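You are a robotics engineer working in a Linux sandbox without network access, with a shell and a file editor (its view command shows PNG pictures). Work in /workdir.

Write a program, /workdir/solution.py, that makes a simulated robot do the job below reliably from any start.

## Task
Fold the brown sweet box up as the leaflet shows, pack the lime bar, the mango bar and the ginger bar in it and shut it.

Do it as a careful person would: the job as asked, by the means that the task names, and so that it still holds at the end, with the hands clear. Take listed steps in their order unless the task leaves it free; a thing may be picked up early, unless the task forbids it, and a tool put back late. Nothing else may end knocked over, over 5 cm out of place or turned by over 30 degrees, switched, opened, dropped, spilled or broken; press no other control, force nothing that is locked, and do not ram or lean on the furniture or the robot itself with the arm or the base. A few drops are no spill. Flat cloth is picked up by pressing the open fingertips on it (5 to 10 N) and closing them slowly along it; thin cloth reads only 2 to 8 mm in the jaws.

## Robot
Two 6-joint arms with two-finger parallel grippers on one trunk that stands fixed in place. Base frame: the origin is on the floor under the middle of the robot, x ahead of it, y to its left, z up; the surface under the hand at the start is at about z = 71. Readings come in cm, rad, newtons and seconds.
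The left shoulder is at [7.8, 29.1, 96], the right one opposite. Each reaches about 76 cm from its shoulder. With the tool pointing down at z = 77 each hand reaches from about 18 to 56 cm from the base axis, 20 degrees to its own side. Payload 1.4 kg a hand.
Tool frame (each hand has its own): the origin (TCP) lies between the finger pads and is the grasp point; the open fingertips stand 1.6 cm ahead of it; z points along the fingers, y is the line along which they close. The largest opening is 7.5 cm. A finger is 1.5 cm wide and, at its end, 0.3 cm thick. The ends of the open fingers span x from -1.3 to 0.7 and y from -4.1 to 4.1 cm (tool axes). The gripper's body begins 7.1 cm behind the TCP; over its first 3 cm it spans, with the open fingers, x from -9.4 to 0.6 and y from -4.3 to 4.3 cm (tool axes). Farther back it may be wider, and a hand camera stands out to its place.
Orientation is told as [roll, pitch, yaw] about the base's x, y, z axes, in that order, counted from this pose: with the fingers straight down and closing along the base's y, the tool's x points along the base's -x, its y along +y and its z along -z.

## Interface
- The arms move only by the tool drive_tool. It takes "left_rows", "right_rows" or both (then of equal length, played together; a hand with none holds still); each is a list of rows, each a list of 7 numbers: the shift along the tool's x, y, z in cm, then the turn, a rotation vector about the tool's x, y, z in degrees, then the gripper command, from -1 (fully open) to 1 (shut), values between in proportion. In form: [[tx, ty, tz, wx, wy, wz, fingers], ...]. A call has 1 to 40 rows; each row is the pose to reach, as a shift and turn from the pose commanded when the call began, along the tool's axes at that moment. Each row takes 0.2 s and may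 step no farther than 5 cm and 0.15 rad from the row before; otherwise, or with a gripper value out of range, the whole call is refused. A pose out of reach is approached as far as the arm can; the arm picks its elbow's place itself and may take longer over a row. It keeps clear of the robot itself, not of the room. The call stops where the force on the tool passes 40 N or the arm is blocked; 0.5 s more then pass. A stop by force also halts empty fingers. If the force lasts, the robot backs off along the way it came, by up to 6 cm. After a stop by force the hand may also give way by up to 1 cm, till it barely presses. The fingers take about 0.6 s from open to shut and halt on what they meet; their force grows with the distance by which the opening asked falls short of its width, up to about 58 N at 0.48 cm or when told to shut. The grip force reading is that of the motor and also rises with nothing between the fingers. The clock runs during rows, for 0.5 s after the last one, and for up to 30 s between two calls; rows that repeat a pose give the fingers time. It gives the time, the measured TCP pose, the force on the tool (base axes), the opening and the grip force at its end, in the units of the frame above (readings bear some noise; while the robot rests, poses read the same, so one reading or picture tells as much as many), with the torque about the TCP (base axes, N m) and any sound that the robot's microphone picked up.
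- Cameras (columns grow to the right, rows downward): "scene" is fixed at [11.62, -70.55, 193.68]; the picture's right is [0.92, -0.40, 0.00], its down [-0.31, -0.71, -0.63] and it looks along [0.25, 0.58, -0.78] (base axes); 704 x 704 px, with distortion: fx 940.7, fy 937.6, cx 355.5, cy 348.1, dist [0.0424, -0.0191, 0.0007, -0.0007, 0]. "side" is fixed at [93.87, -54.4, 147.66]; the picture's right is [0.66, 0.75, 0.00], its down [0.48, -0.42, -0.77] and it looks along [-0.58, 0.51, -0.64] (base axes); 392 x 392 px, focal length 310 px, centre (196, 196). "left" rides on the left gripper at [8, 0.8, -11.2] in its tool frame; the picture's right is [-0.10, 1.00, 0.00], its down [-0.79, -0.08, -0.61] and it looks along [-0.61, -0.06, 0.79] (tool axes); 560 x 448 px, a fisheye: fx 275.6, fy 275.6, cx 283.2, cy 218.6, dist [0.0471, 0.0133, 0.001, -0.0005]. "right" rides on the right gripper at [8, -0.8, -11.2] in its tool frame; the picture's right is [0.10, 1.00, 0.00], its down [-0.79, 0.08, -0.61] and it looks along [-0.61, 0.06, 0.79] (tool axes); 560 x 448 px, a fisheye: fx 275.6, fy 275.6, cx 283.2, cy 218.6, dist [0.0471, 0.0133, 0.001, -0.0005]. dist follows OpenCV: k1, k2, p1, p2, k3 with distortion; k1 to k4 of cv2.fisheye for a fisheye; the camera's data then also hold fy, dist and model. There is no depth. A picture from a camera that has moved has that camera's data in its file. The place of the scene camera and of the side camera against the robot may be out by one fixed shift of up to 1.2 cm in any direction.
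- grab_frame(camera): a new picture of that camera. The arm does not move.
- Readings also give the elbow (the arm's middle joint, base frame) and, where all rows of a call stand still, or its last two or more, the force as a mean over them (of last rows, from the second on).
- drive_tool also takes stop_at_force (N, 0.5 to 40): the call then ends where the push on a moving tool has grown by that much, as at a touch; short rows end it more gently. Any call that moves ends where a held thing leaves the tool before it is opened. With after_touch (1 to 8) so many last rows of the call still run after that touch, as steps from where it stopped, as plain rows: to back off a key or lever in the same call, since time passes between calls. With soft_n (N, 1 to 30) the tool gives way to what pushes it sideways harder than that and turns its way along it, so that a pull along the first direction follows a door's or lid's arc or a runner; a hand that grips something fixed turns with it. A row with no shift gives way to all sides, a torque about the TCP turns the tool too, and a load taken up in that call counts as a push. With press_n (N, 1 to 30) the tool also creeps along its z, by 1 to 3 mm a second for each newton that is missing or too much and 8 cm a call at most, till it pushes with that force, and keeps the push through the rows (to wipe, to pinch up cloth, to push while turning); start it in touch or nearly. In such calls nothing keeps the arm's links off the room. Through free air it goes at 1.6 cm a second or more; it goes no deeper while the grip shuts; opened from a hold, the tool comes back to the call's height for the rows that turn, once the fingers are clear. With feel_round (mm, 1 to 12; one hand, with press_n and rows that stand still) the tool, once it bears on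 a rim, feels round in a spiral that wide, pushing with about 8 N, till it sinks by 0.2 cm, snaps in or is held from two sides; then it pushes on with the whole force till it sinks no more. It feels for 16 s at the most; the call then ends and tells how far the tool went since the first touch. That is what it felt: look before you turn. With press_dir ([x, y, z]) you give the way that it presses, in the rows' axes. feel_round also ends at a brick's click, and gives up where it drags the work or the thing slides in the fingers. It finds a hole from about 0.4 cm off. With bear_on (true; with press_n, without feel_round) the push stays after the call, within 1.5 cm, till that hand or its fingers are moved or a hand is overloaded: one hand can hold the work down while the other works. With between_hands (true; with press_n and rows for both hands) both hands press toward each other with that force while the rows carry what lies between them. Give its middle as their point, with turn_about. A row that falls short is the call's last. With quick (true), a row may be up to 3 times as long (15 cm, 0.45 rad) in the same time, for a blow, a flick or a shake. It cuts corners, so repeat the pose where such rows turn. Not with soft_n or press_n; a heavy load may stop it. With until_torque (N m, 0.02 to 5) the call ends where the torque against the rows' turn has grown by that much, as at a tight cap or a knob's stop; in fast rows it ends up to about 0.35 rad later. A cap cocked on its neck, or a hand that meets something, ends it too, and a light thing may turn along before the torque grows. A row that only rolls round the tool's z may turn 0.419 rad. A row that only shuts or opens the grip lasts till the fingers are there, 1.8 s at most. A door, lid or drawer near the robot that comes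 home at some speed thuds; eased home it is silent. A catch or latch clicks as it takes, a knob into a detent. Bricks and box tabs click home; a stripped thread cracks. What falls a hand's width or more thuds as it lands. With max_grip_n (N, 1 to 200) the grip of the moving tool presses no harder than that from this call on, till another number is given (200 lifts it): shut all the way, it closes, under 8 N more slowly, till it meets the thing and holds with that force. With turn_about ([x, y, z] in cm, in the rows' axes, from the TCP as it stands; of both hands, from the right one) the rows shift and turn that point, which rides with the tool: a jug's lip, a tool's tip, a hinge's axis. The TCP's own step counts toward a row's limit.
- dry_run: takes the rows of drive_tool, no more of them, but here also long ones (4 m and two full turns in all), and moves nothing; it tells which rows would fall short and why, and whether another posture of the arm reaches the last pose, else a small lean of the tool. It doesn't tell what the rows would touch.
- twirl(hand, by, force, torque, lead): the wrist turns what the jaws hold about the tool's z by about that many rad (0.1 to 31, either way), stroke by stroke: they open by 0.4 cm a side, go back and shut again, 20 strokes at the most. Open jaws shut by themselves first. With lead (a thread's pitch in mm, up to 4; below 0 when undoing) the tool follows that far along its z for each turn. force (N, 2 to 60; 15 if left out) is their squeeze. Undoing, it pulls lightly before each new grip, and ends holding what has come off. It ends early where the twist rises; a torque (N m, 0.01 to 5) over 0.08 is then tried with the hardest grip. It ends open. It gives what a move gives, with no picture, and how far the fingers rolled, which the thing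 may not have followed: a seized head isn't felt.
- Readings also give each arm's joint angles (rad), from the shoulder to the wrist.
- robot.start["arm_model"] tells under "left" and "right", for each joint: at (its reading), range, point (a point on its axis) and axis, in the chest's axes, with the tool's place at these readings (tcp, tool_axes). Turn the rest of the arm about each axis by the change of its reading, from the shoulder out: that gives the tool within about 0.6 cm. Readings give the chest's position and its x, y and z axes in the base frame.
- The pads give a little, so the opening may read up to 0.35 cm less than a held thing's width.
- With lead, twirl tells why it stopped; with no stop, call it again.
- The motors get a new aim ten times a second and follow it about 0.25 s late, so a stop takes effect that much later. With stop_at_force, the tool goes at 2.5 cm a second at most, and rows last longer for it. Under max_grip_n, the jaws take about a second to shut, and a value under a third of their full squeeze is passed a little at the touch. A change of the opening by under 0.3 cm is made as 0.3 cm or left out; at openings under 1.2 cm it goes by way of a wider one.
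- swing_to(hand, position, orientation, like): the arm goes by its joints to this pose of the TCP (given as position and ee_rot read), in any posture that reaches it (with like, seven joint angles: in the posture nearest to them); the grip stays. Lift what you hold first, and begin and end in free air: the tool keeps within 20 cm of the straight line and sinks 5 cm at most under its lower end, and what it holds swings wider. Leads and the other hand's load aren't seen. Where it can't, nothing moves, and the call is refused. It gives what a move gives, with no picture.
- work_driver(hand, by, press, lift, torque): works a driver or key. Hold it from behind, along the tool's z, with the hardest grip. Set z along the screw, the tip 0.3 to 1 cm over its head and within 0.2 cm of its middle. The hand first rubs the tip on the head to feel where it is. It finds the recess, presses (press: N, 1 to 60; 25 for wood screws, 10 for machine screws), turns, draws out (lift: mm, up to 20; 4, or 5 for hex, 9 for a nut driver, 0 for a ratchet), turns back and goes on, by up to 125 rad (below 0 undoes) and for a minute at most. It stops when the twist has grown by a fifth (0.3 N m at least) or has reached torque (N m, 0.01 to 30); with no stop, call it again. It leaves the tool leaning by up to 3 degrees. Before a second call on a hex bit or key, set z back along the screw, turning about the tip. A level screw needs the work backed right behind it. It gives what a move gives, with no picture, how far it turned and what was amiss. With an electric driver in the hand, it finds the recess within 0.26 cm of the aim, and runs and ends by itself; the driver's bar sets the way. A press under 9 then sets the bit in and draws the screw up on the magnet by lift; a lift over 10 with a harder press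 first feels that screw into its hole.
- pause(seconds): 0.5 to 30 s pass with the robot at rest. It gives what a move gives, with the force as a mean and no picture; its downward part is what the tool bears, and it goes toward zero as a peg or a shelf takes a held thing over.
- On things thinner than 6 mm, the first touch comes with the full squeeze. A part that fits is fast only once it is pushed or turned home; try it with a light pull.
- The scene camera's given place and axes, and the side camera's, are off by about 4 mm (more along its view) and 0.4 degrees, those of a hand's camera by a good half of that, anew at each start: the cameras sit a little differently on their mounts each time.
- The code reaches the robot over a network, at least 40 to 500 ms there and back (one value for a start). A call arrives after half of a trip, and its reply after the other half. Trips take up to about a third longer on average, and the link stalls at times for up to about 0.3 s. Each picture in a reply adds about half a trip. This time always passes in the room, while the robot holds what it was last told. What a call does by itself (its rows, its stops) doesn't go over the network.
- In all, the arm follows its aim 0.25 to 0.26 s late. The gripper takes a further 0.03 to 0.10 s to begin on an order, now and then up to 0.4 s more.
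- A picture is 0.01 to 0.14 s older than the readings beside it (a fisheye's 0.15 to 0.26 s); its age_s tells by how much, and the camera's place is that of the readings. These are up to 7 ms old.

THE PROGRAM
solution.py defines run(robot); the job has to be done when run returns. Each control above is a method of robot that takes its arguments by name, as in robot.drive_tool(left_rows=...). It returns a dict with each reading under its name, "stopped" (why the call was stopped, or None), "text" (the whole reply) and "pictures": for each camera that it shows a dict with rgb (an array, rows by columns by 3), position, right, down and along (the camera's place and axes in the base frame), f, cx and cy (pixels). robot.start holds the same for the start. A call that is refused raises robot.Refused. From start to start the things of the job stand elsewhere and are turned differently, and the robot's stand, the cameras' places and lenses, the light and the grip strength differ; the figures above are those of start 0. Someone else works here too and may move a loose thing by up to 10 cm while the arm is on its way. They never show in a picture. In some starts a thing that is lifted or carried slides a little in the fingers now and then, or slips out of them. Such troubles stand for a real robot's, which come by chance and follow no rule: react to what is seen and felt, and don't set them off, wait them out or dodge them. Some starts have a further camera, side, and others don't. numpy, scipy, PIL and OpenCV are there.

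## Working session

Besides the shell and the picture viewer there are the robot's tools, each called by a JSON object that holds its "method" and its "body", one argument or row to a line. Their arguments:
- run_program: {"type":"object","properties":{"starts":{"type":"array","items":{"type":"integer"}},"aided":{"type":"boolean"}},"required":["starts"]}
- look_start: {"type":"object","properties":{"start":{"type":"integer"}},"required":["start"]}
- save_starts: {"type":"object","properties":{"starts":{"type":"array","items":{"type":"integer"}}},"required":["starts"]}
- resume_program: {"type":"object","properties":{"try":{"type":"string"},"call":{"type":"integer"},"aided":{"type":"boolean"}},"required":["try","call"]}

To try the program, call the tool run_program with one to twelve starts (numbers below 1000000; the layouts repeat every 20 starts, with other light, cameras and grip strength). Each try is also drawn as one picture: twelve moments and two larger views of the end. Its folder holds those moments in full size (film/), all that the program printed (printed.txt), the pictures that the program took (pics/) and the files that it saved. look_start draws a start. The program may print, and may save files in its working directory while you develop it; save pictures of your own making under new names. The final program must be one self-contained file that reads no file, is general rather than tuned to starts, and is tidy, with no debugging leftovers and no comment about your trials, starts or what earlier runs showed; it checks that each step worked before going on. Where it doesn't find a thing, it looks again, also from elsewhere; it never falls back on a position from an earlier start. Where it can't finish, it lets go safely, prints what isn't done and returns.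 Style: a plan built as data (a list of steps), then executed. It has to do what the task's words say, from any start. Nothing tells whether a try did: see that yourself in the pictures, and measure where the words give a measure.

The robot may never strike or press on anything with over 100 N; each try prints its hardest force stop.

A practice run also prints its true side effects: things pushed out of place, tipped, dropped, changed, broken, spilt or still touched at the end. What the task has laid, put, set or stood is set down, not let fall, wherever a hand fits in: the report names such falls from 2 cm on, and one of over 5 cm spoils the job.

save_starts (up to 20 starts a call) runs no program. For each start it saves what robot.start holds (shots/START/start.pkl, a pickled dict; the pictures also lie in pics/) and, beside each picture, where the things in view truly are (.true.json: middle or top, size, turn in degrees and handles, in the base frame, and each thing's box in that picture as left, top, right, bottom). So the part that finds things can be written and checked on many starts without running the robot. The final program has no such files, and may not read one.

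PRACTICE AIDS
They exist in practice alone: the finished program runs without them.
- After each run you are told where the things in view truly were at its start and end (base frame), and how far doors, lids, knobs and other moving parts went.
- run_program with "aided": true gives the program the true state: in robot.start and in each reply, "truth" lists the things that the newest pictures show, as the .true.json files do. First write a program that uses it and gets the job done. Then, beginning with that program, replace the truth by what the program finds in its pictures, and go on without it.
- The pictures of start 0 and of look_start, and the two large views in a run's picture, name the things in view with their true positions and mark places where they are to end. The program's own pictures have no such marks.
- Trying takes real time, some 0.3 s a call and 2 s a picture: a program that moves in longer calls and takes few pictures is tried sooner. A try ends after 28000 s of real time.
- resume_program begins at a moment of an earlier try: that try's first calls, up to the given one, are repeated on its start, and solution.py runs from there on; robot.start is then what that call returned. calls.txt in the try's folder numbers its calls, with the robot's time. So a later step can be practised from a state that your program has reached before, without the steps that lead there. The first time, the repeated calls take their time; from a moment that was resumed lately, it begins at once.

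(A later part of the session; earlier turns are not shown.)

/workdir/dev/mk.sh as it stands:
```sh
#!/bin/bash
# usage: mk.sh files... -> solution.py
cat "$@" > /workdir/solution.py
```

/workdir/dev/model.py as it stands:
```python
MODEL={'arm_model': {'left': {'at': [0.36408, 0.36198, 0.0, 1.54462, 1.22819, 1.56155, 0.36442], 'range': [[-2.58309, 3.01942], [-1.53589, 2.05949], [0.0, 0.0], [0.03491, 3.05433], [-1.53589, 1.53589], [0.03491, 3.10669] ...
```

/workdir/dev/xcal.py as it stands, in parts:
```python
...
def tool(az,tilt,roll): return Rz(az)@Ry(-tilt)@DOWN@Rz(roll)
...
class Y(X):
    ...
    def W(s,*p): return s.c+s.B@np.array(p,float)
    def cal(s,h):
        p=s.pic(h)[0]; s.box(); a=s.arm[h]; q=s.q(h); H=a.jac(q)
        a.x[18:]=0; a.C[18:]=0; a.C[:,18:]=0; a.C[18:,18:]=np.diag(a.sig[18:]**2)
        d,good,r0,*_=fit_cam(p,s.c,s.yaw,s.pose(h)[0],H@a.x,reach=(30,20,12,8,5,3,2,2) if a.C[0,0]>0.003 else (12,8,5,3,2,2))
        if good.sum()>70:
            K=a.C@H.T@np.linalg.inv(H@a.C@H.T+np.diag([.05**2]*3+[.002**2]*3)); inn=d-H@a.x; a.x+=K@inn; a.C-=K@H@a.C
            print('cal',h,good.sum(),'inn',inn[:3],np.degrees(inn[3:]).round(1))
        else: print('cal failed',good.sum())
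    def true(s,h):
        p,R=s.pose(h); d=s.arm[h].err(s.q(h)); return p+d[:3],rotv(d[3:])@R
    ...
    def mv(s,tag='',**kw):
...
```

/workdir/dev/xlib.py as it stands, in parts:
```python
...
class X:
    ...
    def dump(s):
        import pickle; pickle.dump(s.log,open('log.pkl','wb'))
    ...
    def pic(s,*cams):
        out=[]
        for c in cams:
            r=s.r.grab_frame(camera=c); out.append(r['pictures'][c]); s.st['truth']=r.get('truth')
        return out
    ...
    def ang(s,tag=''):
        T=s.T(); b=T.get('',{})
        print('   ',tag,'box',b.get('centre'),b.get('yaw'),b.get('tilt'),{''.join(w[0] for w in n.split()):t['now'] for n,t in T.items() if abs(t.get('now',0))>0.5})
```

```bash
cd /workdir; python3 -c "
import json
for c in ('scene','left','side'):
  d=json.load(open('shots/1/pics/000_%s.true.json'%c))
  print({k:v for k,v in d.items() if k!='things'})
  for t in d['things']: print(t)
" | cut -c1-420 | head -24; python3 dev/sheet.py 011 left,right -i 8,9,10,11,12,13 -n 3 -s 420
```

```text
{'time_s': 0.0}
{'name': 'brown sweet box', 'centre': [48.5, 18.4, 73.1], 'size': [16.3, 14.3, 0.3], 'yaw': -6.0, 'tilt': 0, 'foot_top_z': [73.0, 73.3], 'box': [295, 367, 462, 506]}
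{'name': 'lime bar', 'centre': [40.9, -11.4, 74.7], 'size': [9.6, 3.6, 1.7], 'yaw': -91.0, 'tilt': 0, 'foot_top_z': [73.9, 75.6], 'box': [180, 291, 250, 333]}
{'name': 'brown sweet box inside', 'top': [48.5, 18.5, 73.3], 'size': [13.6, 10.6], 'yaw': -6.0}
{'name': 'mango bar', 'centre': [48.9, -11.4, 74.7], 'size': [9.6, 3.6, 1.7], 'yaw': -91.0, 'tilt': 0, 'foot_top_z': [73.9, 75.6], 'box': [145, 325, 218, 371]}
{'name': 'ginger bar', 'centre': [56.9, -11.5, 74.7], 'size': [9.6, 3.6, 1.7], 'yaw': -91.0, 'tilt': 0, 'foot_top_z': [73.9, 75.6], 'box': [106, 363, 183, 412]}
{'name': 'brown sweet box left side', 'centre': [38.0, 19.6, 73.1], 'moves': 'turns', 'axis': [0.11, 0.99, 0.0], 'pivot': [40.4, 19.3, 73.1], 'now': -0.0, 'shut_open': [90.0, 0.0], 'box': [369, 346, 475, 410]}
{'name': 'brown sweet box left front ear', 'centre': [36.9, 9.9, 73.1], 'handles': [[37.6, 7.5, 73.1]], 'moves': 'turns', 'axis': [-0.99, 0.11, 0.0], 'pivot': [37.2, 12.8, 73.1], 'now': -0.0, 'shut_open': [90.0, 0.0], 'box': [334, 335, 386, 367]}
{'name': 'brown sweet box left back ear', 'centre': [39.1, 29.0, 73.1], 'handles': [[40.3, 30.9, 73.1]], 'moves': 'turns', 'axis': [0.99, -0.11, 0.0], 'pivot': [38.7, 26.4, 73.1], 'now': 0.0, 'shut_open': [90.0, 0.0], 'box': [460, 388, 509, 428]}
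{'name': 'sweets board', 'centre': [48.9, -11.4, 73.4], 'size': [15.0, 26.0, 0.9], 'yaw': -91.0, 'tilt': 0, 'foot_top_z': [73.0, 73.9], 'box': [75, 281, 279, 443]}
{'name': 'brown sweet box front wall', 'centre': [47.4, 8.9, 73.1], 'moves': 'turns', 'axis': [-0.99, 0.11, 0.0], 'pivot': [47.7, 11.3, 73.1], 'now': -0.0, 'shut_open': [90.0, 0.0], 'box': [265, 352, 367, 450]}
{'name': 'brown sweet box wall top', 'centre': [47.1, 6.2, 73.1], 'moves': 'turns', 'axis': [-0.99, 0.11, 0.0], 'pivot': [47.1, 6.6, 73.1], 'now': -0.0, 'shut_open': [90.0, 0.0], 'box': [263, 352, 337, 431]}
{'name': 'brown sweet box back wall', 'centre': [49.5, 27.8, 73.1], 'moves': 'turns', 'axis': [0.99, -0.11, 0.0], 'pivot': [49.3, 25.5, 73.1], 'now': -0.0, 'shut_open': [90.0, 0.0], 'box': [396, 412, 495, 525]}
{'name': 'brown sweet box inner wall', 'centre': [46.8, 3.6, 73.1], 'handles': [[46.6, 2.1, 73.1]], 'moves': 'turns', 'axis': [-0.99, 0.11, 0.0], 'pivot': [47.1, 5.9, 73.1], 'now': 0.0, 'shut_open': [90.0, 0.0], 'box': [236, 341, 333, 429]}
{'name': 'brown sweet box left lid wing', 'centre': [41.2, 38.2, 73.1], 'handles': [[40.0, 39.4, 73.1]], 'moves': 'turns', 'axis': [0.11, 0.99, 0.0], 'pivot': [42.9, 37.7, 73.1], 'now': 0.0, 'shut_open': [90.0, 0.0], 'box': [498, 425, 591, 476]}
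{'name': 'brown sweet box right side', 'centre': [58.9, 17.2, 73.1], 'moves': 'turns', 'axis': [-0.11, -0.99, 0.0], 'pivot': [56.6, 17.5, 73.1], 'now': -0.0, 'shut_open': [90.0, 0.0], 'box': [274, 450, 394, 534]}
{'name': 'brown sweet box lid', 'centre': [50.6, 36.8, 73.1], 'moves': 'turns', 'axis': [0.99, -0.11, 0.0], 'pivot': [49.8, 30.2, 73.1], 'now': 0.0, 'shut_open': [90.0, 0.0], 'box': [434, 430, 597, 584]}
{'time_s': 0.0}
{'name': 'brown sweet box', 'centre': [48.5, 18.4, 73.1], 'size': [16.3, 14.3, 0.3], 'yaw': -6.0, 'tilt': 0, 'foot_top_z': [73.0, 73.3], 'box': [242, 147, 358, 253]}
{'name': 'lime bar', 'centre': [40.9, -11.4, 74.7], 'size': [9.6, 3.6, 1.7], 'yaw': -91.0, 'tilt': 0, 'foot_top_z': [73.9, 75.6], 'box': [56, 161, 119, 195]}
{'name': 'brown sweet box inside', 'top': [48.5, 18.5, 73.3], 'size': [13.6, 10.6], 'yaw': -6.0}
{'name': 'mango bar', 'centre': [48.9, -11.4, 74.7], 'size': [9.6, 3.6, 1.7], 'yaw': -91.0, 'tilt': 0, 'foot_top_z': [73.9, 75.6], 'box': [76, 211, 134, 238]}
{'name': 'ginger bar', 'centre': [56.9, -11.5, 74.7], 'size': [9.6, 3.6, 1.7], 'yaw': -91.0, 'tilt': 0, 'foot_top_z': [73.9, 75.6], 'box': [96, 249, 148, 274]}
{'name': 'brown sweet box left side', 'centre': [38.0, 19.6, 73.1], 'moves': 'turns', 'axis': [0.11, 0.99, 0.0], 'pivot': [40.4, 19.3, 73.1], 'now': -0.0, 'shut_open': [90.0, 0.0], 'box': [243, 110, 362, 154]}
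6
```

View /workdir/runs/011_start1/film.png

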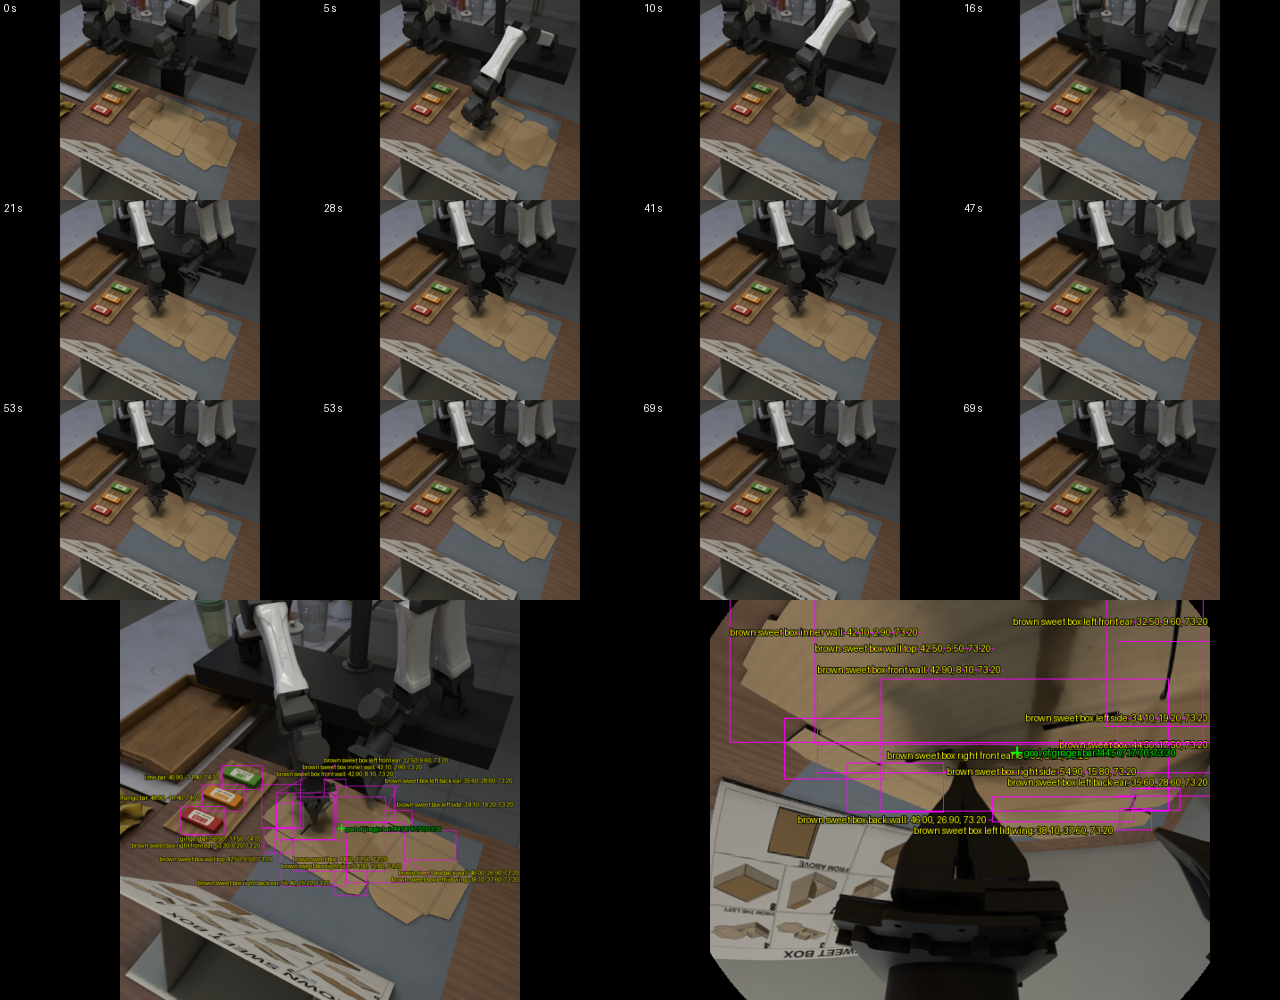

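```bash
cd /workdir; cat > dev/e8.py <<'E'
def run(robot):
    x=Y(robot,MODEL); W=x.W
    x.cal('left'); R=x.B@tool(0,0,0)
    x.mv(left=[(W(-2,3,12),R,0)]); x.cal('left')
    x.mv(left=[(W(0,0,1.5),R,0)]); x.cal('left')
    x.mv('press',left=[(W(0,0,0.3),R,0,(0,0,-6))],v=1)
    x.mv('drag',left=[(W(-7,-2,0.3),R,0,(-3,-1,-6))],v=1)
    x.mv('relax',left=[(W(-7,-2,0.3),R,0,(0,0,-3))],v=1)
    x.mv('up',left=[(W(-7,-2,8),R,0)]); x.cal('left'); x.ang(); B=x.B
    Rl=tool(0,0,70)
    x.mv(left=[(W(3,5,8),Rl,0)]); x.cal('left')
    x.mv(left=[(W(3,5,1.5),Rl,0)]); x.cal('left')
    x.mv('hold',left=[(W(3,5,0.3),Rl,0,(0,0,-7))],v=1)
    Rr=tool(45,55,-90); y=-1
    L=lambda a,z:(W(a,y,z),Rr,0)
    x.mv(right=[([32,-5,92],tool(45,20,0),0)]); x.cal('right')
    x.mv(right=[L(-14,9)]); x.cal('right')
    x.mv(right=[L(-15,1)]); x.cal('right')
    x.mv('down',right=[L(-15,-1.7)],v=1); x.pic('right','left'); x.ang()
    x.mv('in',right=[L(-11.8,-1.4)],v=0.5); x.pic('right'); x.ang()
    arc=lambda a,r=3.6:L(-8.15-r*np.cos(np.radians(a)),r*np.sin(np.radians(a)))
    for a0,a1 in ((0,20),(10,50),(30,80),(50,110),(70,140),(90,160)):
        x.mv('arc',right=[arc(a) for a in range(a0,a1+1,10)]+[arc(a1)]*2); x.pic('right'); x.ang(str(a1))
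        x.mv('back',right=[arc(a) for a in range(a1,a0-21,-10)]); x.pic('right'); x.ang('free')
    x.pic('scene')
    robot.pause(seconds=15); x.pic('right'); x.ang('later'); x.dump()
E
dev/mk.sh dev/xlib.py dev/vis0.py dev/xcal.py dev/model.py dev/e8.py
```

```text
(no output)
```

{"method": "run_program", "body": {
  "starts": [1],
  "aided": true
}}

```text
start 1: the program ran to its end; ended at 53 s after 53 calls; force stops 0; side effects: sweets is still touched; picture: runs/012_start1/film.png
truly, at the start (base frame, cm): brown sweet box middle [48.5, 18.4, 73.1], turned -6.0 degrees; lime bar middle [40.9, -11.4, 74.7], turned -91.0 degrees; brown sweet box inside top [48.5, 18.5, 73.3], turned -6.0 degrees; mango bar middle [48.9, -11.4, 74.7], turned -91.0 degrees; ginger bar middle [56.9, -11.5, 74.7], turned -91.0 degrees; brown sweet box left side middle [38.0, 19.6, 73.1], turned to -0.0 degrees (shut 90.0, open 0.0); brown sweet box left front ear middle [36.9, 9.9, 73.1], turned to -0.0 degrees (shut 90.0, open 0.0); brown sweet box left back ear middle [39.1, 29.0, 73.1], turned to 0.0 degrees (shut 90.0, open 0.0); sweets board middle [48.9, -11.4, 73.4], turned -91.0 degrees; brown sweet box front wall middle [47.4, 8.9, 73.1], turned to -0.0 degrees (shut 90.0, open 0.0); brown sweet box wall top middle [47.1, 6.2, 73.1], turned to -0.0 degrees (shut 90.0, open 0.0); brown sweet box back wall middle [49.5, 27.8, 73.1], turned to -0.0 degrees (shut 90.0, open 0.0); brown sweet box inner wall middle [46.8, 3.6, 73.1], turned to 0.0 degrees (shut 90.0, open 0.0); brown sweet box left lid wing middle [41.2, 38.2, 73.1], turned to 0.0 degrees (shut 90.0, open 0.0); brown sweet box right side middle [58.9, 17.2, 73.1], turned to -0.0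 degrees (shut 90.0, open 0.0); brown sweet box lid middle [50.6, 36.8, 73.1], turned to 0.0 degrees (shut 90.0, open 0.0)
truly, at the end (base frame, cm): brown sweet box middle [43.6, 17.7, 73.1], turned -10.0 degrees; lime bar middle [40.9, -11.4, 74.7], turned -91.0 degrees; brown sweet box inside top [43.7, 17.8, 73.3], turned -10.0 degrees; mango bar middle [48.9, -11.4, 74.7], turned -91.0 degrees; ginger bar middle [56.9, -11.5, 74.7], turned -91.0 degrees; brown sweet box back wall middle [45.2, 27.1, 73.1], turned to 0.0 degrees (shut 90.0, open 0.0); brown sweet box right back ear middle [55.6, 25.2, 73.2], turned to 0.0 degrees (shut 90.0, open 0.0); brown sweet box right side middle [54.0, 15.9, 73.2], turned to 0.0 degrees (shut 90.0, open 0.0); brown sweet box left side middle [33.3, 19.4, 73.2], turned to 0.0 degrees (shut 90.0, open 0.0); brown sweet box left front ear middle [31.6, 9.8, 73.2], turned to 0.0 degrees (shut 90.0, open 0.0); brown sweet box left back ear middle [34.9, 28.8, 73.2], turned to 0.0 degrees (shut 90.0, open 0.0); brown sweet box lid middle [46.8, 35.9, 73.1], turned to -0.0 degrees (shut 90.0, open 0.0); brown sweet box front wall middle [42.0, 8.3, 73.2], turned to -0.0 degrees (shut 90.0, open 0.0); brown sweet box right lid wing middle [56.1, 34.6, 73.2], turned to 0.0 degrees (shut 90.0, open 0.0); brown sweet box right front ear middle [52.3, 6.3, 73.2], turned to 0.0 degrees (shut 90.0, open 0.0); brown sweet box wall top middle [41.6, 5.6, 73.1], turned to 0.0 degrees (shut 90.0, open 0.0)
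truly, parts that move: brown sweet box left side turns from 90 (shut) to 0 (open) degrees: -0 at the start, -0 to -0 on the way, 0 at the end; brown sweet box left front ear turns from 90 (shut) to 0 (open) degrees: -0 at the start, -0 to -0 on the way, 0 at the end; brown sweet box left back ear turns from 90 (shut) to 0 (open) degrees: 0 at the start, 0 to 0 on the way, 0 at the end; brown sweet box front wall turns from 90 (shut) to 0 (open) degrees: -0 at the start, -0 to -0 on the way, -0 at the end; brown sweet box wall top turns from 90 (shut) to 0 (open) degrees: -0 at the start, -0 to -0 on the way, 0 at the end; brown sweet box back wall turns from 90 (shut) to 0 (open) degrees: -0 at the start, -0 to -0 on the way, 0 at the end; brown sweet box inner wall turns from 90 (shut) to 0 (open) degrees: 0 at the start, 0 to 0 on the way, 0 at the end; brown sweet box left lid wing turns from 90 (shut) to 0 (open) degrees: 0 at the start, 0 to 0 on the way, 0 at the end
}
back r tip [-13.36  -1.32   9.28] e [-1.67 -0.75  9.61] F [ 0.1 -0.2  0.9] gap 0.0 38.9  ["right hand out of reach, approached as far as the arm can=row 1 (row 1: the arm would meet the robot's body; short by 2.4 cm and 0.0 rad)"]
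    free box [43.6, 17.7, 73.1] -10.0 0 {}
arc r tip [-13.36  -1.32   9.28] e [-4.62 -0.65  5.48] F [-0.9 -0.9  0.4] gap 0.0 39.0  ["right hand out of reach, approached as far as the arm can=row 1 (row 1: the arm would meet the robot's body; short by 2.6 cm and 0.0 rad)"]
    80 box [43.6, 17.7, 73.1] -10.0 0 {}
back r tip [-13.36  -1.31   9.27] e [-1.67 -0.68  8.37] F [ 0.3 -0.7 -0.4] gap 0.0 38.6  ["right hand out of reach, approached as far as the arm can=row 1 (row 1: the arm would meet the robot's body; short by 2.3 cm and 0.0 rad)"]
    free box [43.6, 17.7, 73.1] -10.0 0 {}
arc r tip [-13.36  -1.31   9.27] e [-6.49 -0.7   5.59] F [ 0.3 -0.6  0.6] gap 0.0 38.8  ["right hand out of reach, approached as far as the arm can=row 1 (row 1: the arm would meet the robot's body; short by 2.2 cm and 0.0 rad)"]
    110 box [43.6, 17.7, 73.1] -10.0 0 {}
back r tip [-13.36  -1.31   9.27] e [-2.1  -0.64  7.22] F [-0.1 -0.4  0.6] gap 0.0 38.3  ["right hand out of reach, approached as far as the arm can=row 1 (row 1: the arm would meet the robot's body; short by 3.0 cm and 0.0 rad)"]
    free box [43.6, 17.7, 73.1] -10.0 0 {}
arc r tip [-13.36  -1.31   9.27] e [-8.05 -0.8   6.61] F [ 0.  -0.6  0.2] gap 0.0 38.7  ["right hand out of reach, approached as far as the arm can=row 1 (row 1: the arm would meet the robot's body; short by 2.2 cm and 0.0 rad)"]
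    140 box [43.6, 17.7, 73.1] -10.0 0 {}
back r tip [-13.37  -1.31   9.27] e [-2.92 -0.62  6.27] F [ 0.5 -0.7  0. ] gap 0.0 39.0  ["right hand out of reach, approached as far as the arm can=row 1 (row 1: the arm would meet the robot's body; short by 2.6 cm and 0.0 rad)"]
    free box [43.6, 17.7, 73.1] -10.0 0 {}
arc r tip [-13.37  -1.31   9.27] e [-8.7  -0.87  7.65] F [ 0.9 -2.1 -0.2] gap 0.0 38.4  ["right hand out of reach, approached as far as the arm can=row 1 (row 1: the arm would meet the robot's body; short by 2.5 cm and 0.0 rad)"]
    160 box [43.6, 17.7, 73.1] -10.0 0 {}
back r tip [-13.37  -1.31   9.27] e [-4.02 -0.63  5.64] F [0.3 0.2 0.9] gap 0.0 38.9  ["right hand out of reach, approached as far as the arm can=row 1 (row 1: the arm would meet the robot's body; short by 2.9 cm and 0.0 rad)"]
    free box [43.6, 17.7, 73.1] -10.0 0 {}
    later box [43.6, 17.7, 73.1] -10.0 0 {}
```

```bash
cd /workdir; head -30 runs/012_start1/printed.txt | cut -c1-260; python3 - <<'E'
from PIL import Image
a=Image.open('runs/012_start1/film/11_53s.png'); print(a.size); a.save('v/a.png')
E
```

```text
cal left 269 inn [ 0.23  0.52 -0.  ] [0.7 4.  2.5]
 l tip [-1.92  2.85 12.15] e [ 0.05 -0.15  0.15] F [-5.7  0.9  0. ] gap 0.0 43.5  
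cal left 288 inn [ 0.34 -0.52  0.75] [-0.3  0.2 -0.2]
 l tip [-0.05  0.01  1.63] e [-0.05  0.03  0.11] F [0.2 0.6 0.3] gap 0.0 43.7  
cal left 195 inn [0.32 0.16 0.36] [-0.1  0.5  0.2]
press l tip [-0.37  0.19  0.15] e [0.5  0.03 1.53] F [-2.2  1.8  6.7] gap 0.0 43.6  
drag l tip [-7.55 -2.11  0.22] e [ 2.74 -0.09  1.26] F [6.5 0.1 5.6] gap 0.0 43.9  
relax l tip [-7.42 -1.79  0.25] e [-0.03  0.12  0.54] F [2.3 0.1 1.1] gap 0.0 43.7  
up l tip [-7.23 -1.99  7.83] e [-0.22  0.02 -0.19] F [ 5.4 -0.5 -1. ] gap 0.0 43.5  
cal left 252 inn [-0.12  0.41  0.02] [ 0.1  0.1 -0.7]
     box [43.6, 17.7, 73.2] -10.0 0 {}
 l tip [2.95 4.9  8.15] e [-0.06 -0.1   0.13] F [-1.6 -0.3 -0.6] gap 0.0 43.3  
cal left 186 inn [0.22 0.3  0.02] [-0.4  0.  -0.8]
 l tip [3.   4.88 1.94] e [-0.01 -0.09  0.42] F [ 0.8 -0.5  0.5] gap 0.0 43.6  
cal left 172 inn [0.07 0.15 0.22] [-0.1  0.  -0.6]
hold l tip [2.24 4.76 0.08] e [0.68 0.1  1.6 ] F [ 0.  -0.1  6.6] gap 0.0 44.0  
 r tip [ -7.55 -24.42  19.01] e [-0.07 -0.04  0.02] F [-0.2  0.4  0. ] gap 0.0 38.7  
cal right 235 inn [ 0.2  -0.96 -0.87] [-2.4  3.5  0.3]
 r tip [-13.77  -1.18   9.27] e [ 0.22 -0.19  0.24] F [ 0.6 -0.1  1.5] gap 0.0 39.1  
cal right 175 inn [ 0.38 -0.29 -0.01] [-0.6  0.5  0.8]
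 r tip [-13.34  -1.35   9.27] e [ 1.69 -0.64  8.06] F [ 0.4 -0.4  0.2] gap 0.0 38.3  ["right hand out of reach, approached as far as the arm can=row 1 (row 1: the arm would meet the robot's body; short by 2.7 cm and 0.0 rad)"]
cal right 175 inn [ 0.1  -0.09  0.12] [-0.1  0.2  0.4]
down r tip [-13.34  -1.33   9.28] e [ 1.7  -0.71 10.72] F [ 0.8 -1.1  0. ] gap 0.0 38.8  ["right hand out of reach, approached as far as the arm can=row 1 (row 1: the arm would meet the robot's body; short by 1.0 cm and 0.0 rad)"]
     box [43.6, 17.7, 73.1] -10.0 0 {}
in r tip [-13.35  -1.32   9.28] e [-1.55 -0.79 10.37] F [-0.7 -0.2  0.6] gap 0.0 38.4  ["right hand out of reach, approached as far as the arm can=row 1 (row 1: the arm would meet the robot's body; short by 0.5 cm and 0.0 rad)"]
     box [43.6, 17.7, 73.1] -10.0 0 {}
arc r tip [-13.35  -1.32   9.28] e [-1.82 -0.67  7.79] F [-0.8  0.5  0.2] gap 0.0 38.6  ["right hand out of reach, approached as far as the arm can=row 1 (row 1: the arm would meet the robot's body; short by 2.3 cm and 0.0 rad)"]
    20 box [43.6, 17.7, 73.1] -10.0 0 {}
back r tip [-13.35  -1.32   9.28] e [-1.83 -0.79 10.2 ] F [ 1.  -0.2 -0.2] gap 0.0 38.8  ["right hand out of reach, approached as far as the arm can=row 1 (row 1: the arm would meet the robot's body; short by 2.6 cm and 0.0 rad)"]
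    free box [43.6, 17.7, 73.1] -10.0 0 {}
(640, 400)
```

View /workdir/v/a.png

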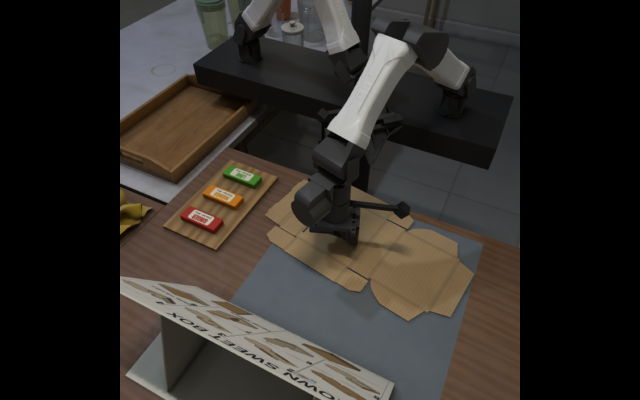

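```bash
cd /workdir; head -20 runs/012_start1/calls.txt | tail -9; cat > dev/e8.py <<'E'
def run(robot):
    x=Y(robot,MODEL); W=x.W
    x.cal('right')
    Rr=tool(66,64,-90); y=-1
    L=lambda a,z:(W(a,y,z),Rr,0)
    x.mv(right=[([36,0,88],tool(66,30,-30),0)]); x.cal('right')
    x.mv(right=[L(-14,9)]); x.cal('right')
    x.mv(right=[L(-14.5,1)]); x.cal('right')
    x.mv('down',right=[L(-14.5,-1.7)],v=1); x.pic('right','left'); x.ang()
    r=x.mv('in',right=[L(-11.9,-1.4)],v=0.5); x.pic('right'); x.ang()
    if any('out of reach' in k for k in r): return
    arc=lambda a,r=3.7:L(-8.15-r*np.cos(np.radians(a)),r*np.sin(np.radians(a)))
    for a0,a1 in ((0,20),(10,50),(30,80),(50,110),(70,140),(90,160)):
        x.mv('arc',right=[arc(a) for a in range(a0,a1+1,10)]+[arc(a1)]*2); x.pic('right'); x.ang(str(a1))
        x.mv('back',right=[arc(a) for a in range(a1,a0-21,-10)]); x.pic('right'); x.ang('free')
    x.pic('scene')
    robot.pause(seconds=15); x.pic('right'); x.ang('later'); x.dump()
E
dev/mk.sh dev/xlib.py dev/vis0.py dev/xcal.py dev/model.py dev/e8.py
```

```text
12 13.0 s grab_frame
13 14.4 s drive_tool
14 14.5 s grab_frame
15 16.0 s drive_tool
16 18.0 s drive_tool
17 18.1 s grab_frame
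18 21.5 s drive_tool
19 21.6 s grab_frame
20 22.5 s drive_tool
```

{"method": "resume_program", "body": {
  "try": "012_start1",
  "call": 17,
  "aided": true
}}

```text
start 1: the program ran to its end; ended at 27 s after 12 calls; force stops 0; side effects: sweets is still touched; picture: runs/013_start1/film.png
truly, at the start (base frame, cm): brown sweet box middle [48.5, 18.4, 73.1], turned -6.0 degrees; lime bar middle [40.9, -11.4, 74.7], turned -91.0 degrees; brown sweet box inside top [48.5, 18.5, 73.3], turned -6.0 degrees; mango bar middle [48.9, -11.4, 74.7], turned -91.0 degrees; ginger bar middle [56.9, -11.5, 74.7], turned -91.0 degrees; brown sweet box left side middle [38.0, 19.6, 73.1], turned to -0.0 degrees (shut 90.0, open 0.0); brown sweet box left front ear middle [36.9, 9.9, 73.1], turned to -0.0 degrees (shut 90.0, open 0.0); brown sweet box left back ear middle [39.1, 29.0, 73.1], turned to 0.0 degrees (shut 90.0, open 0.0); sweets board middle [48.9, -11.4, 73.4], turned -91.0 degrees; brown sweet box front wall middle [47.4, 8.9, 73.1], turned to -0.0 degrees (shut 90.0, open 0.0); brown sweet box wall top middle [47.1, 6.2, 73.1], turned to -0.0 degrees (shut 90.0, open 0.0); brown sweet box back wall middle [49.5, 27.8, 73.1], turned to -0.0 degrees (shut 90.0, open 0.0); brown sweet box inner wall middle [46.8, 3.6, 73.1], turned to 0.0 degrees (shut 90.0, open 0.0); brown sweet box left lid wing middle [41.2, 38.2, 73.1], turned to 0.0 degrees (shut 90.0, open 0.0); brown sweet box right side middle [58.9, 17.2, 73.1], turned to -0.0 degrees (shut 90.0, open 0.0); brown sweet box lid middle [50.6, 36.8, 73.1], turned to 0.0 degrees (shut 90.0, open 0.0)
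truly, at the end (base frame, cm): brown sweet box middle [43.6, 17.7, 73.1], turned -10.0 degrees; lime bar middle [40.9, -11.4, 74.7], turned -91.0 degrees; brown sweet box inside top [43.7, 17.8, 73.3], turned -10.0 degrees; mango bar middle [48.9, -11.4, 74.7], turned -91.0 degrees; ginger bar middle [56.9, -11.5, 74.7], turned -91.0 degrees; brown sweet box back wall middle [45.2, 27.1, 73.1], turned to 0.0 degrees (shut 90.0, open 0.0); brown sweet box right back ear middle [55.6, 25.2, 73.2], turned to 0.0 degrees (shut 90.0, open 0.0); brown sweet box right side middle [54.0, 15.9, 73.2], turned to 0.0 degrees (shut 90.0, open 0.0); brown sweet box left side middle [33.3, 19.4, 73.2], turned to 0.0 degrees (shut 90.0, open 0.0); brown sweet box left front ear middle [31.6, 9.8, 73.2], turned to 0.0 degrees (shut 90.0, open 0.0); brown sweet box left back ear middle [34.9, 28.8, 73.2], turned to 0.0 degrees (shut 90.0, open 0.0); brown sweet box lid middle [46.8, 35.9, 73.1], turned to -0.0 degrees (shut 90.0, open 0.0); brown sweet box front wall middle [42.0, 8.3, 73.2], turned to 0.0 degrees (shut 90.0, open 0.0); brown sweet box right lid wing middle [56.1, 34.6, 73.2], turned to 0.0 degrees (shut 90.0, open 0.0); brown sweet box right front ear middle [52.3, 6.3, 73.2], turned to 0.0 degrees (shut 90.0, open 0.0); brown sweet box wall top middle [41.6, 5.6, 73.2], turned to 0.0 degrees (shut 90.0, open 0.0)
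truly, parts that move: brown sweet box left side turns from 90 (shut) to 0 (open) degrees: -0 at the start, -0 to -0 on the way, 0 at the end; brown sweet box left front ear turns from 90 (shut) to 0 (open) degrees: -0 at the start, -0 to -0 on the way, 0 at the end; brown sweet box left back ear turns from 90 (shut) to 0 (open) degrees: 0 at the start, 0 to 0 on the way, 0 at the end; brown sweet box front wall turns from 90 (shut) to 0 (open) degrees: -0 at the start, -0 to -0 on the way, 0 at the end; brown sweet box wall top turns from 90 (shut) to 0 (open) degrees: -0 at the start, -0 to -0 on the way, 0 at the end; brown sweet box back wall turns from 90 (shut) to 0 (open) degrees: -0 at the start, -0 to -0 on the way, 0 at the end; brown sweet box inner wall turns from 90 (shut) to 0 (open) degrees: 0 at the start, 0 to 0 on the way, 0 at the end; brown sweet box left lid wing turns from 90 (shut) to 0 (open) degrees: 0 at the start, 0 to 0 on the way, 0 at the end
cal right 236 inn [ 0.24 -1.   -0.91] [-2.4  3.5  0.3]
 r tip [ -4.36 -18.61  15.31] e [0.04 0.11 0.3 ] F [-0.2  1.1  0.9] gap 0.0 39.0  
cal right 200 inn [-0.17 -0.09  0.09] [-0.4  0.5  0.1]
 r tip [-13.52  -1.48   9.33] e [ 0.48 -0.52  0.3 ] F [-0.9 -1.   1.9] gap 0.0 38.8  ["right hand out of reach, approached as far as the arm can=row 9 (row 9: the arm would meet the robot's body; short by 0.4 cm and 0.017 rad)"]
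cal right 148 inn [ 0.51 -0.2   0.15] [-0.8  0.1  0.7]
 r tip [-13.2   -1.51   9.52] e [ 1.3  -0.83  8.29] F [ 0.6 -0.8  0.2] gap 0.0 38.8  ["right hand out of reach, approached as far as the arm can=row 1 (row 1: the arm would meet the robot's body; short by 2.8 cm and 0.0 rad)"]
cal right 147 inn [ 0.07 -0.03  0.22] [-0.1  0.2  0.8]
down r tip [-13.39  -1.43   9.49] e [ 1.12 -0.84 10.94] F [-0.  -0.4 -0.4] gap 0.0 38.1  ["right hand out of reach, approached as far as the arm can=row 1 (row 1: the arm would meet the robot's body; short by 0.9 cm and 0.0 rad)"]
     box [43.6, 17.7, 73.1] -10.0 0 {}
in r tip [-13.41  -1.39   8.63] e [-1.53 -0.81  9.79] F [-0.9 -4.3  0.7] gap 0.0 38.9  ["right hand out of reach, approached as far as the arm can=row 3 (row 3: the arm would meet the robot's body; short by 0.7 cm and 0.0 rad)"]
     box [43.6, 17.7, 73.1] -10.0 0 {}
```

```bash
cd /workdir; ls runs/013_start1/pics | tr '\n' ' '; python3 - <<'E'
from PIL import Image
import glob
a=Image.open(sorted(glob.glob('runs/013_start1/film/*'))[-1]).crop((120,0,520,400)).resize((800,800),Image.BICUBIC)
b=Image.open('shots/1/pics/000_side.png').resize((800,800),Image.BICUBIC)
c=Image.new('RGB',(1600,800)); c.paste(a,(0,0)); c.paste(b,(800,0)); c=c.point(lambda v:int(255*(v/255)**0.6)); c.save('v/a.png')
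E
```

```text
021_right.json 021_right.png 022_right.json 022_right.png 024_right.json 024_right.png 027_right.json 027_right.png 029_right.json 029_right.png 031_right.json 031_right.png 032_left.json 032_left.png 034_right.json 034_right.png 
```

View /workdir/v/a.png

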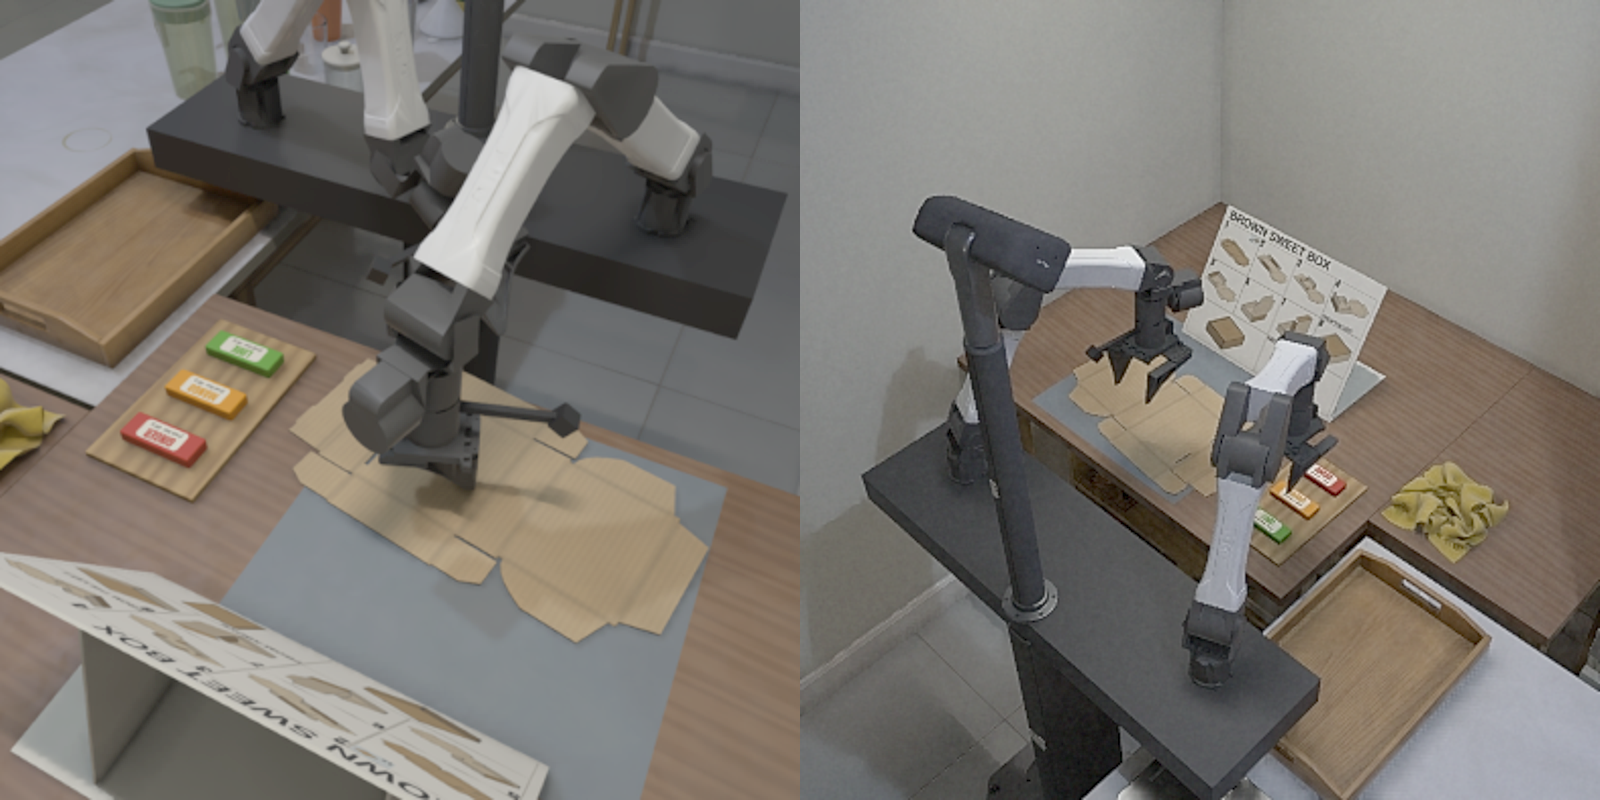

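```bash
cd /workdir; cat > dev/e8.py <<'E'
def run(robot):
    x=Y(robot,MODEL); W=x.W
    x.cal('left'); B=x.B
    Rl=B@tool(0,22,90); y=1
    L=lambda a,z:(W(a,y,z),Rl,0)
    x.mv(left=[L(-10,9)]); x.cal('left')
    x.mv(left=[L(-14,4)]); x.cal('left')
    x.mv(right=[([38,-5,92],tool(45,20,0),0)]); x.cal('right')
    Rr=tool(55,40,0)
    x.mv(right=[(W(4,-5,7),Rr,0)]); x.cal('right')
    x.mv(right=[(W(4,-5,1.5),Rr,0)]); x.cal('right')
    x.mv('hold',right=[(W(4,-5,0.3),Rr,0,(0,0,-6))],v=1)
    x.mv(left=[L(-14,1)]); x.cal('left')
    r=x.mv('down',left=[L(-13.8,-2)],v=1); x.pic('left'); x.ang()
    if any('out of reach' in k for k in r): return
    r=x.mv('in',left=[L(-11.5,-1.8),L(-11.0,0)],v=0.4); x.pic('left'); x.ang()
    arc=lambda a,r=3.0:L(-8.15-r*np.cos(np.radians(a)),r*np.sin(np.radians(a)))
    for a0,a1 in ((10,40),(30,70),(50,100),(70,130),(90,150)):
        x.mv('arc',left=[arc(a) for a in range(a0,a1+1,10)]+[arc(a1)]*2); x.pic('left'); x.ang(str(a1))
        x.mv('back',left=[arc(a) for a in range(a1,max(a0-21,9),-10)]); x.pic('left'); x.ang('free')
    x.pic('scene')
    robot.pause(seconds=15); x.pic('left'); x.ang('later'); x.dump()
E
dev/mk.sh dev/xlib.py dev/vis0.py dev/xcal.py dev/model.py dev/e8.py; sed -n 8,11p runs/012_start1/calls.txt
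```

```text
8 9.1 s drive_tool
9 10.3 s drive_tool
10 10.4 s grab_frame
11 12.9 s drive_tool
```

{"method": "resume_program", "body": {
  "try": "012_start1",
  "call": 10,
  "aided": true
}}

```text
start 1: the program ran to its end; ended at 68 s after 41 calls; force stops 0; side effects: sweets is still touched; picture: runs/014_start1/film.png
truly, at the start (base frame, cm): brown sweet box middle [48.5, 18.4, 73.1], turned -6.0 degrees; lime bar middle [40.9, -11.4, 74.7], turned -91.0 degrees; brown sweet box inside top [48.5, 18.5, 73.3], turned -6.0 degrees; mango bar middle [48.9, -11.4, 74.7], turned -91.0 degrees; ginger bar middle [56.9, -11.5, 74.7], turned -91.0 degrees; brown sweet box left side middle [38.0, 19.6, 73.1], turned to -0.0 degrees (shut 90.0, open 0.0); brown sweet box left front ear middle [36.9, 9.9, 73.1], turned to -0.0 degrees (shut 90.0, open 0.0); brown sweet box left back ear middle [39.1, 29.0, 73.1], turned to 0.0 degrees (shut 90.0, open 0.0); sweets board middle [48.9, -11.4, 73.4], turned -91.0 degrees; brown sweet box front wall middle [47.4, 8.9, 73.1], turned to -0.0 degrees (shut 90.0, open 0.0); brown sweet box wall top middle [47.1, 6.2, 73.1], turned to -0.0 degrees (shut 90.0, open 0.0); brown sweet box back wall middle [49.5, 27.8, 73.1], turned to -0.0 degrees (shut 90.0, open 0.0); brown sweet box inner wall middle [46.8, 3.6, 73.1], turned to 0.0 degrees (shut 90.0, open 0.0); brown sweet box left lid wing middle [41.2, 38.2, 73.1], turned to 0.0 degrees (shut 90.0, open 0.0); brown sweet box right side middle [58.9, 17.2, 73.1], turned to -0.0 degrees (shut 90.0, open 0.0); brown sweet box lid middle [50.6, 36.8, 73.1], turned to 0.0 degrees (shut 90.0, open 0.0)
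truly, at the end (base frame, cm): brown sweet box middle [43.7, 17.7, 73.1], turned -10.0 degrees; lime bar middle [40.9, -11.4, 74.7], turned -91.0 degrees; brown sweet box inside top [43.7, 17.9, 73.3], turned -10.0 degrees; mango bar middle [48.9, -11.4, 74.7], turned -91.0 degrees; ginger bar middle [56.9, -11.5, 74.7], turned -91.0 degrees; brown sweet box left side middle [33.3, 19.5, 73.2], turned to 0.0 degrees (shut 90.0, open 0.0); brown sweet box front wall middle [42.1, 8.3, 73.1], turned to 0.0 degrees (shut 90.0, open 0.0); brown sweet box wall top middle [41.6, 5.7, 73.2], turned to 0.0 degrees (shut 90.0, open 0.0); brown sweet box right front ear middle [52.4, 6.3, 73.2], turned to 0.0 degrees (shut 90.0, open 0.0); brown sweet box left back ear middle [34.9, 28.8, 73.2], turned to 0.0 degrees (shut 90.0, open 0.0); brown sweet box inner wall middle [41.2, 3.0, 73.2], turned to -0.0 degrees (shut 90.0, open 0.0); brown sweet box right side middle [54.0, 16.0, 73.2], turned to 0.0 degrees (shut 90.0, open 0.0); brown sweet box left front ear middle [31.7, 9.8, 73.2], turned to 0.0 degrees (shut 90.0, open 0.0); brown sweet box back wall middle [45.2, 27.1, 73.1], turned to -0.0 degrees (shut 90.0, open 0.0); brown sweet box left lid wing middle [37.5, 37.8, 73.2], turned to 0.0 degrees (shut 90.0, open 0.0); brown sweet box right back ear middle [55.6, 25.3, 73.2], turned to 0.0 degrees (shut 90.0, open 0.0)
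truly, parts that move: brown sweet box left side turns from 90 (shut) to 0 (open) degrees: -0 at the start, -0 to -0 on the way, 0 at the end; brown sweet box left front ear turns from 90 (shut) to 0 (open) degrees: -0 at the start, -0 to -0 on the way, 0 at the end; brown sweet box left back ear turns from 90 (shut) to 0 (open) degrees: 0 at the start, 0 to 0 on the way, 0 at the end; brown sweet box front wall turns from 90 (shut) to 0 (open) degrees: -0 at the start, -0 to -0 on the way, 0 at the end; brown sweet box wall top turns from 90 (shut) to 0 (open) degrees: -0 at the start, -0 to -0 on the way, 0 at the end; brown sweet box back wall turns from 90 (shut) to 0 (open) degrees: -0 at the start, -0 to -0 on the way, -0 at the end; brown sweet box inner wall turns from 90 (shut) to 0 (open) degrees: 0 at the start, 0 to 0 on the way, -0 at the end; brown sweet box left lid wing turns from 90 (shut) to 0 (open) degrees: 0 at the start, 0 to 0 on the way, 0 at the end
cal left 253 inn [ 0.13  0.84 -0.1 ] [0.5 4.3 1.7]
 l tip [-9.8   1.12  9.16] e [0.2  0.12 0.15] F [ 1.8 -1.6 -0.6] gap 0.0 43.7  
cal failed 40
 l tip [-13.83   0.93   4.44] e [ 0.15 -0.07  0.39] F [1.2 1.1 1.2] gap 0.0 43.6  
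cal failed 43
 r tip [ -1.62 -23.48  18.89] e [-0.04 -0.14 -0.1 ] F [-2.  -4.3 -2.4] gap 0.0 38.3  
cal right 266 inn [ 0.18 -0.96 -0.87] [-2.1  3.6  0.1]
 r tip [ 4.13 -5.1   7.12] e [ 0.11 -0.14  0.11] F [ 0.5 -1.2  1.3] gap 0.0 38.6  
cal right 252 inn [0.2  0.16 0.51] [-0.1  0.2  0.4]
 r tip [ 4.07 -4.98  1.62] e [ 0.05 -0.    0.12] F [-1.1 -0.2  1.9] gap 0.0 39.1  
cal right 212 inn [ 0.07 -0.02  0.13] [-0.3  0.4  0.6]
hold r tip [ 3.5  -5.87  0.23] e [1.6  2.35 4.19] F [-4.3 -5.6  9.7] gap 0.0 39.0  
 l tip [-13.77   0.89   1.38] e [ 0.2  -0.1   0.34] F [-1.9  1.1  2.6] gap 0.0 43.4  
cal left 88 inn [-0.66 -0.08 -0.15] [-0.6  1.  -0.8]
down l tip [-13.67   0.85  -1.76] e [ 0.1  -0.14  0.21] F [-0.6  1.3  2.4] gap 0.0 43.6  
     box [43.6, 17.7, 73.1] -10.0 0 {}
in l tip [-13.46   1.43  -1.16] e [-2.2   0.45 -1.24] F [-2.3 -0.6 -3.4] gap 0.0 43.8  
     box [43.6, 17.7, 73.1] -10.0 0 {}
arc l tip [-10.56   0.89   1.86] e [-0.08 -0.09 -0.09] F [ 1.2 -0.8 -0.4] gap 0.0 43.8  
    40 box [43.6, 17.7, 73.1] -10.0 0 {}
back l tip [-10.81   0.94   0.71] e [ 0.27 -0.05  0.17] F [-0.4  0.3  0.1] gap 0.0 43.4  
    free box [43.6, 17.7, 73.1] -10.0 0 {}
arc l tip [-9.07  1.02  2.84] e [0.1  0.02 0.01] F [-1.5  0.6 -0.7] gap 0.0 43.2  
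    70 box [43.6, 17.7, 73.1] -10.0 0 {}
back l tip [-10.9    0.95   0.72] e [ 0.19 -0.04  0.17] F [ 1.3 -0.2 -1. ] gap 0.0 43.8  
    free box [43.6, 17.7, 73.1] -10.0 0 {}
arc l tip [-7.45  0.95  3.08] e [ 0.16 -0.03  0.11] F [-0.7 -0.9  0.7] gap 0.0 43.9  
    100 box [43.6, 17.7, 73.1] -10.0 0 {}
back l tip [-10.41   0.97   1.75] e [ 0.32 -0.02  0.23] F [ 0.1 -0.5  2.9] gap 0.0 43.5  
    free box [43.6, 17.7, 73.1] -10.0 0 {}
arc l tip [-6.08  0.84  2.49] e [ 0.12 -0.16  0.17] F [-0.8 -0.6  0.4] gap 0.0 43.1  
    130 box [43.6, 17.7, 73.1] -10.0 0 {}
back l tip [-9.86  1.06  2.47] e [0.22 0.07 0.15] F [ 0.1  0.1 -1.6] gap 0.0 43.3  
    free box [43.6, 17.7, 73.1] -10.0 0 {}
arc l tip [-5.47  1.07  1.68] e [0.07 0.08 0.16] F [-1.1 -0.4 -0.1] gap 0.0 43.8  
    150 box [43.6, 17.7, 73.1] -10.0 0 {}
back l tip [-9.03  0.96  2.77] e [ 0.16 -0.04 -0.06] F [ 1.   0.8 -0.5] gap 0.0 43.4  
    free box [43.7, 17.7, 73.1] -10.0 0 {}
    later box [43.7, 17.7, 73.1] -10.0 0 {}
```

```bash
cd /workdir; ls runs/014_start1/pics | grep png | tr '\n' ' '; python3 dev/sheet.py 014 left -i 1,2,3,4,5,6 -n 3 -s 520 -r 60
```

```text
013_left.png 014_left.png 016_left.png 019_left.png 021_right.png 023_right.png 026_right.png 029_left.png 031_left.png 034_left.png 036_left.png 038_left.png 041_left.png 043_left.png 045_left.png 048_left.png 050_left.png 053_left.png 055_left.png 058_left.png 059_scene.png 062_left.png 6
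```

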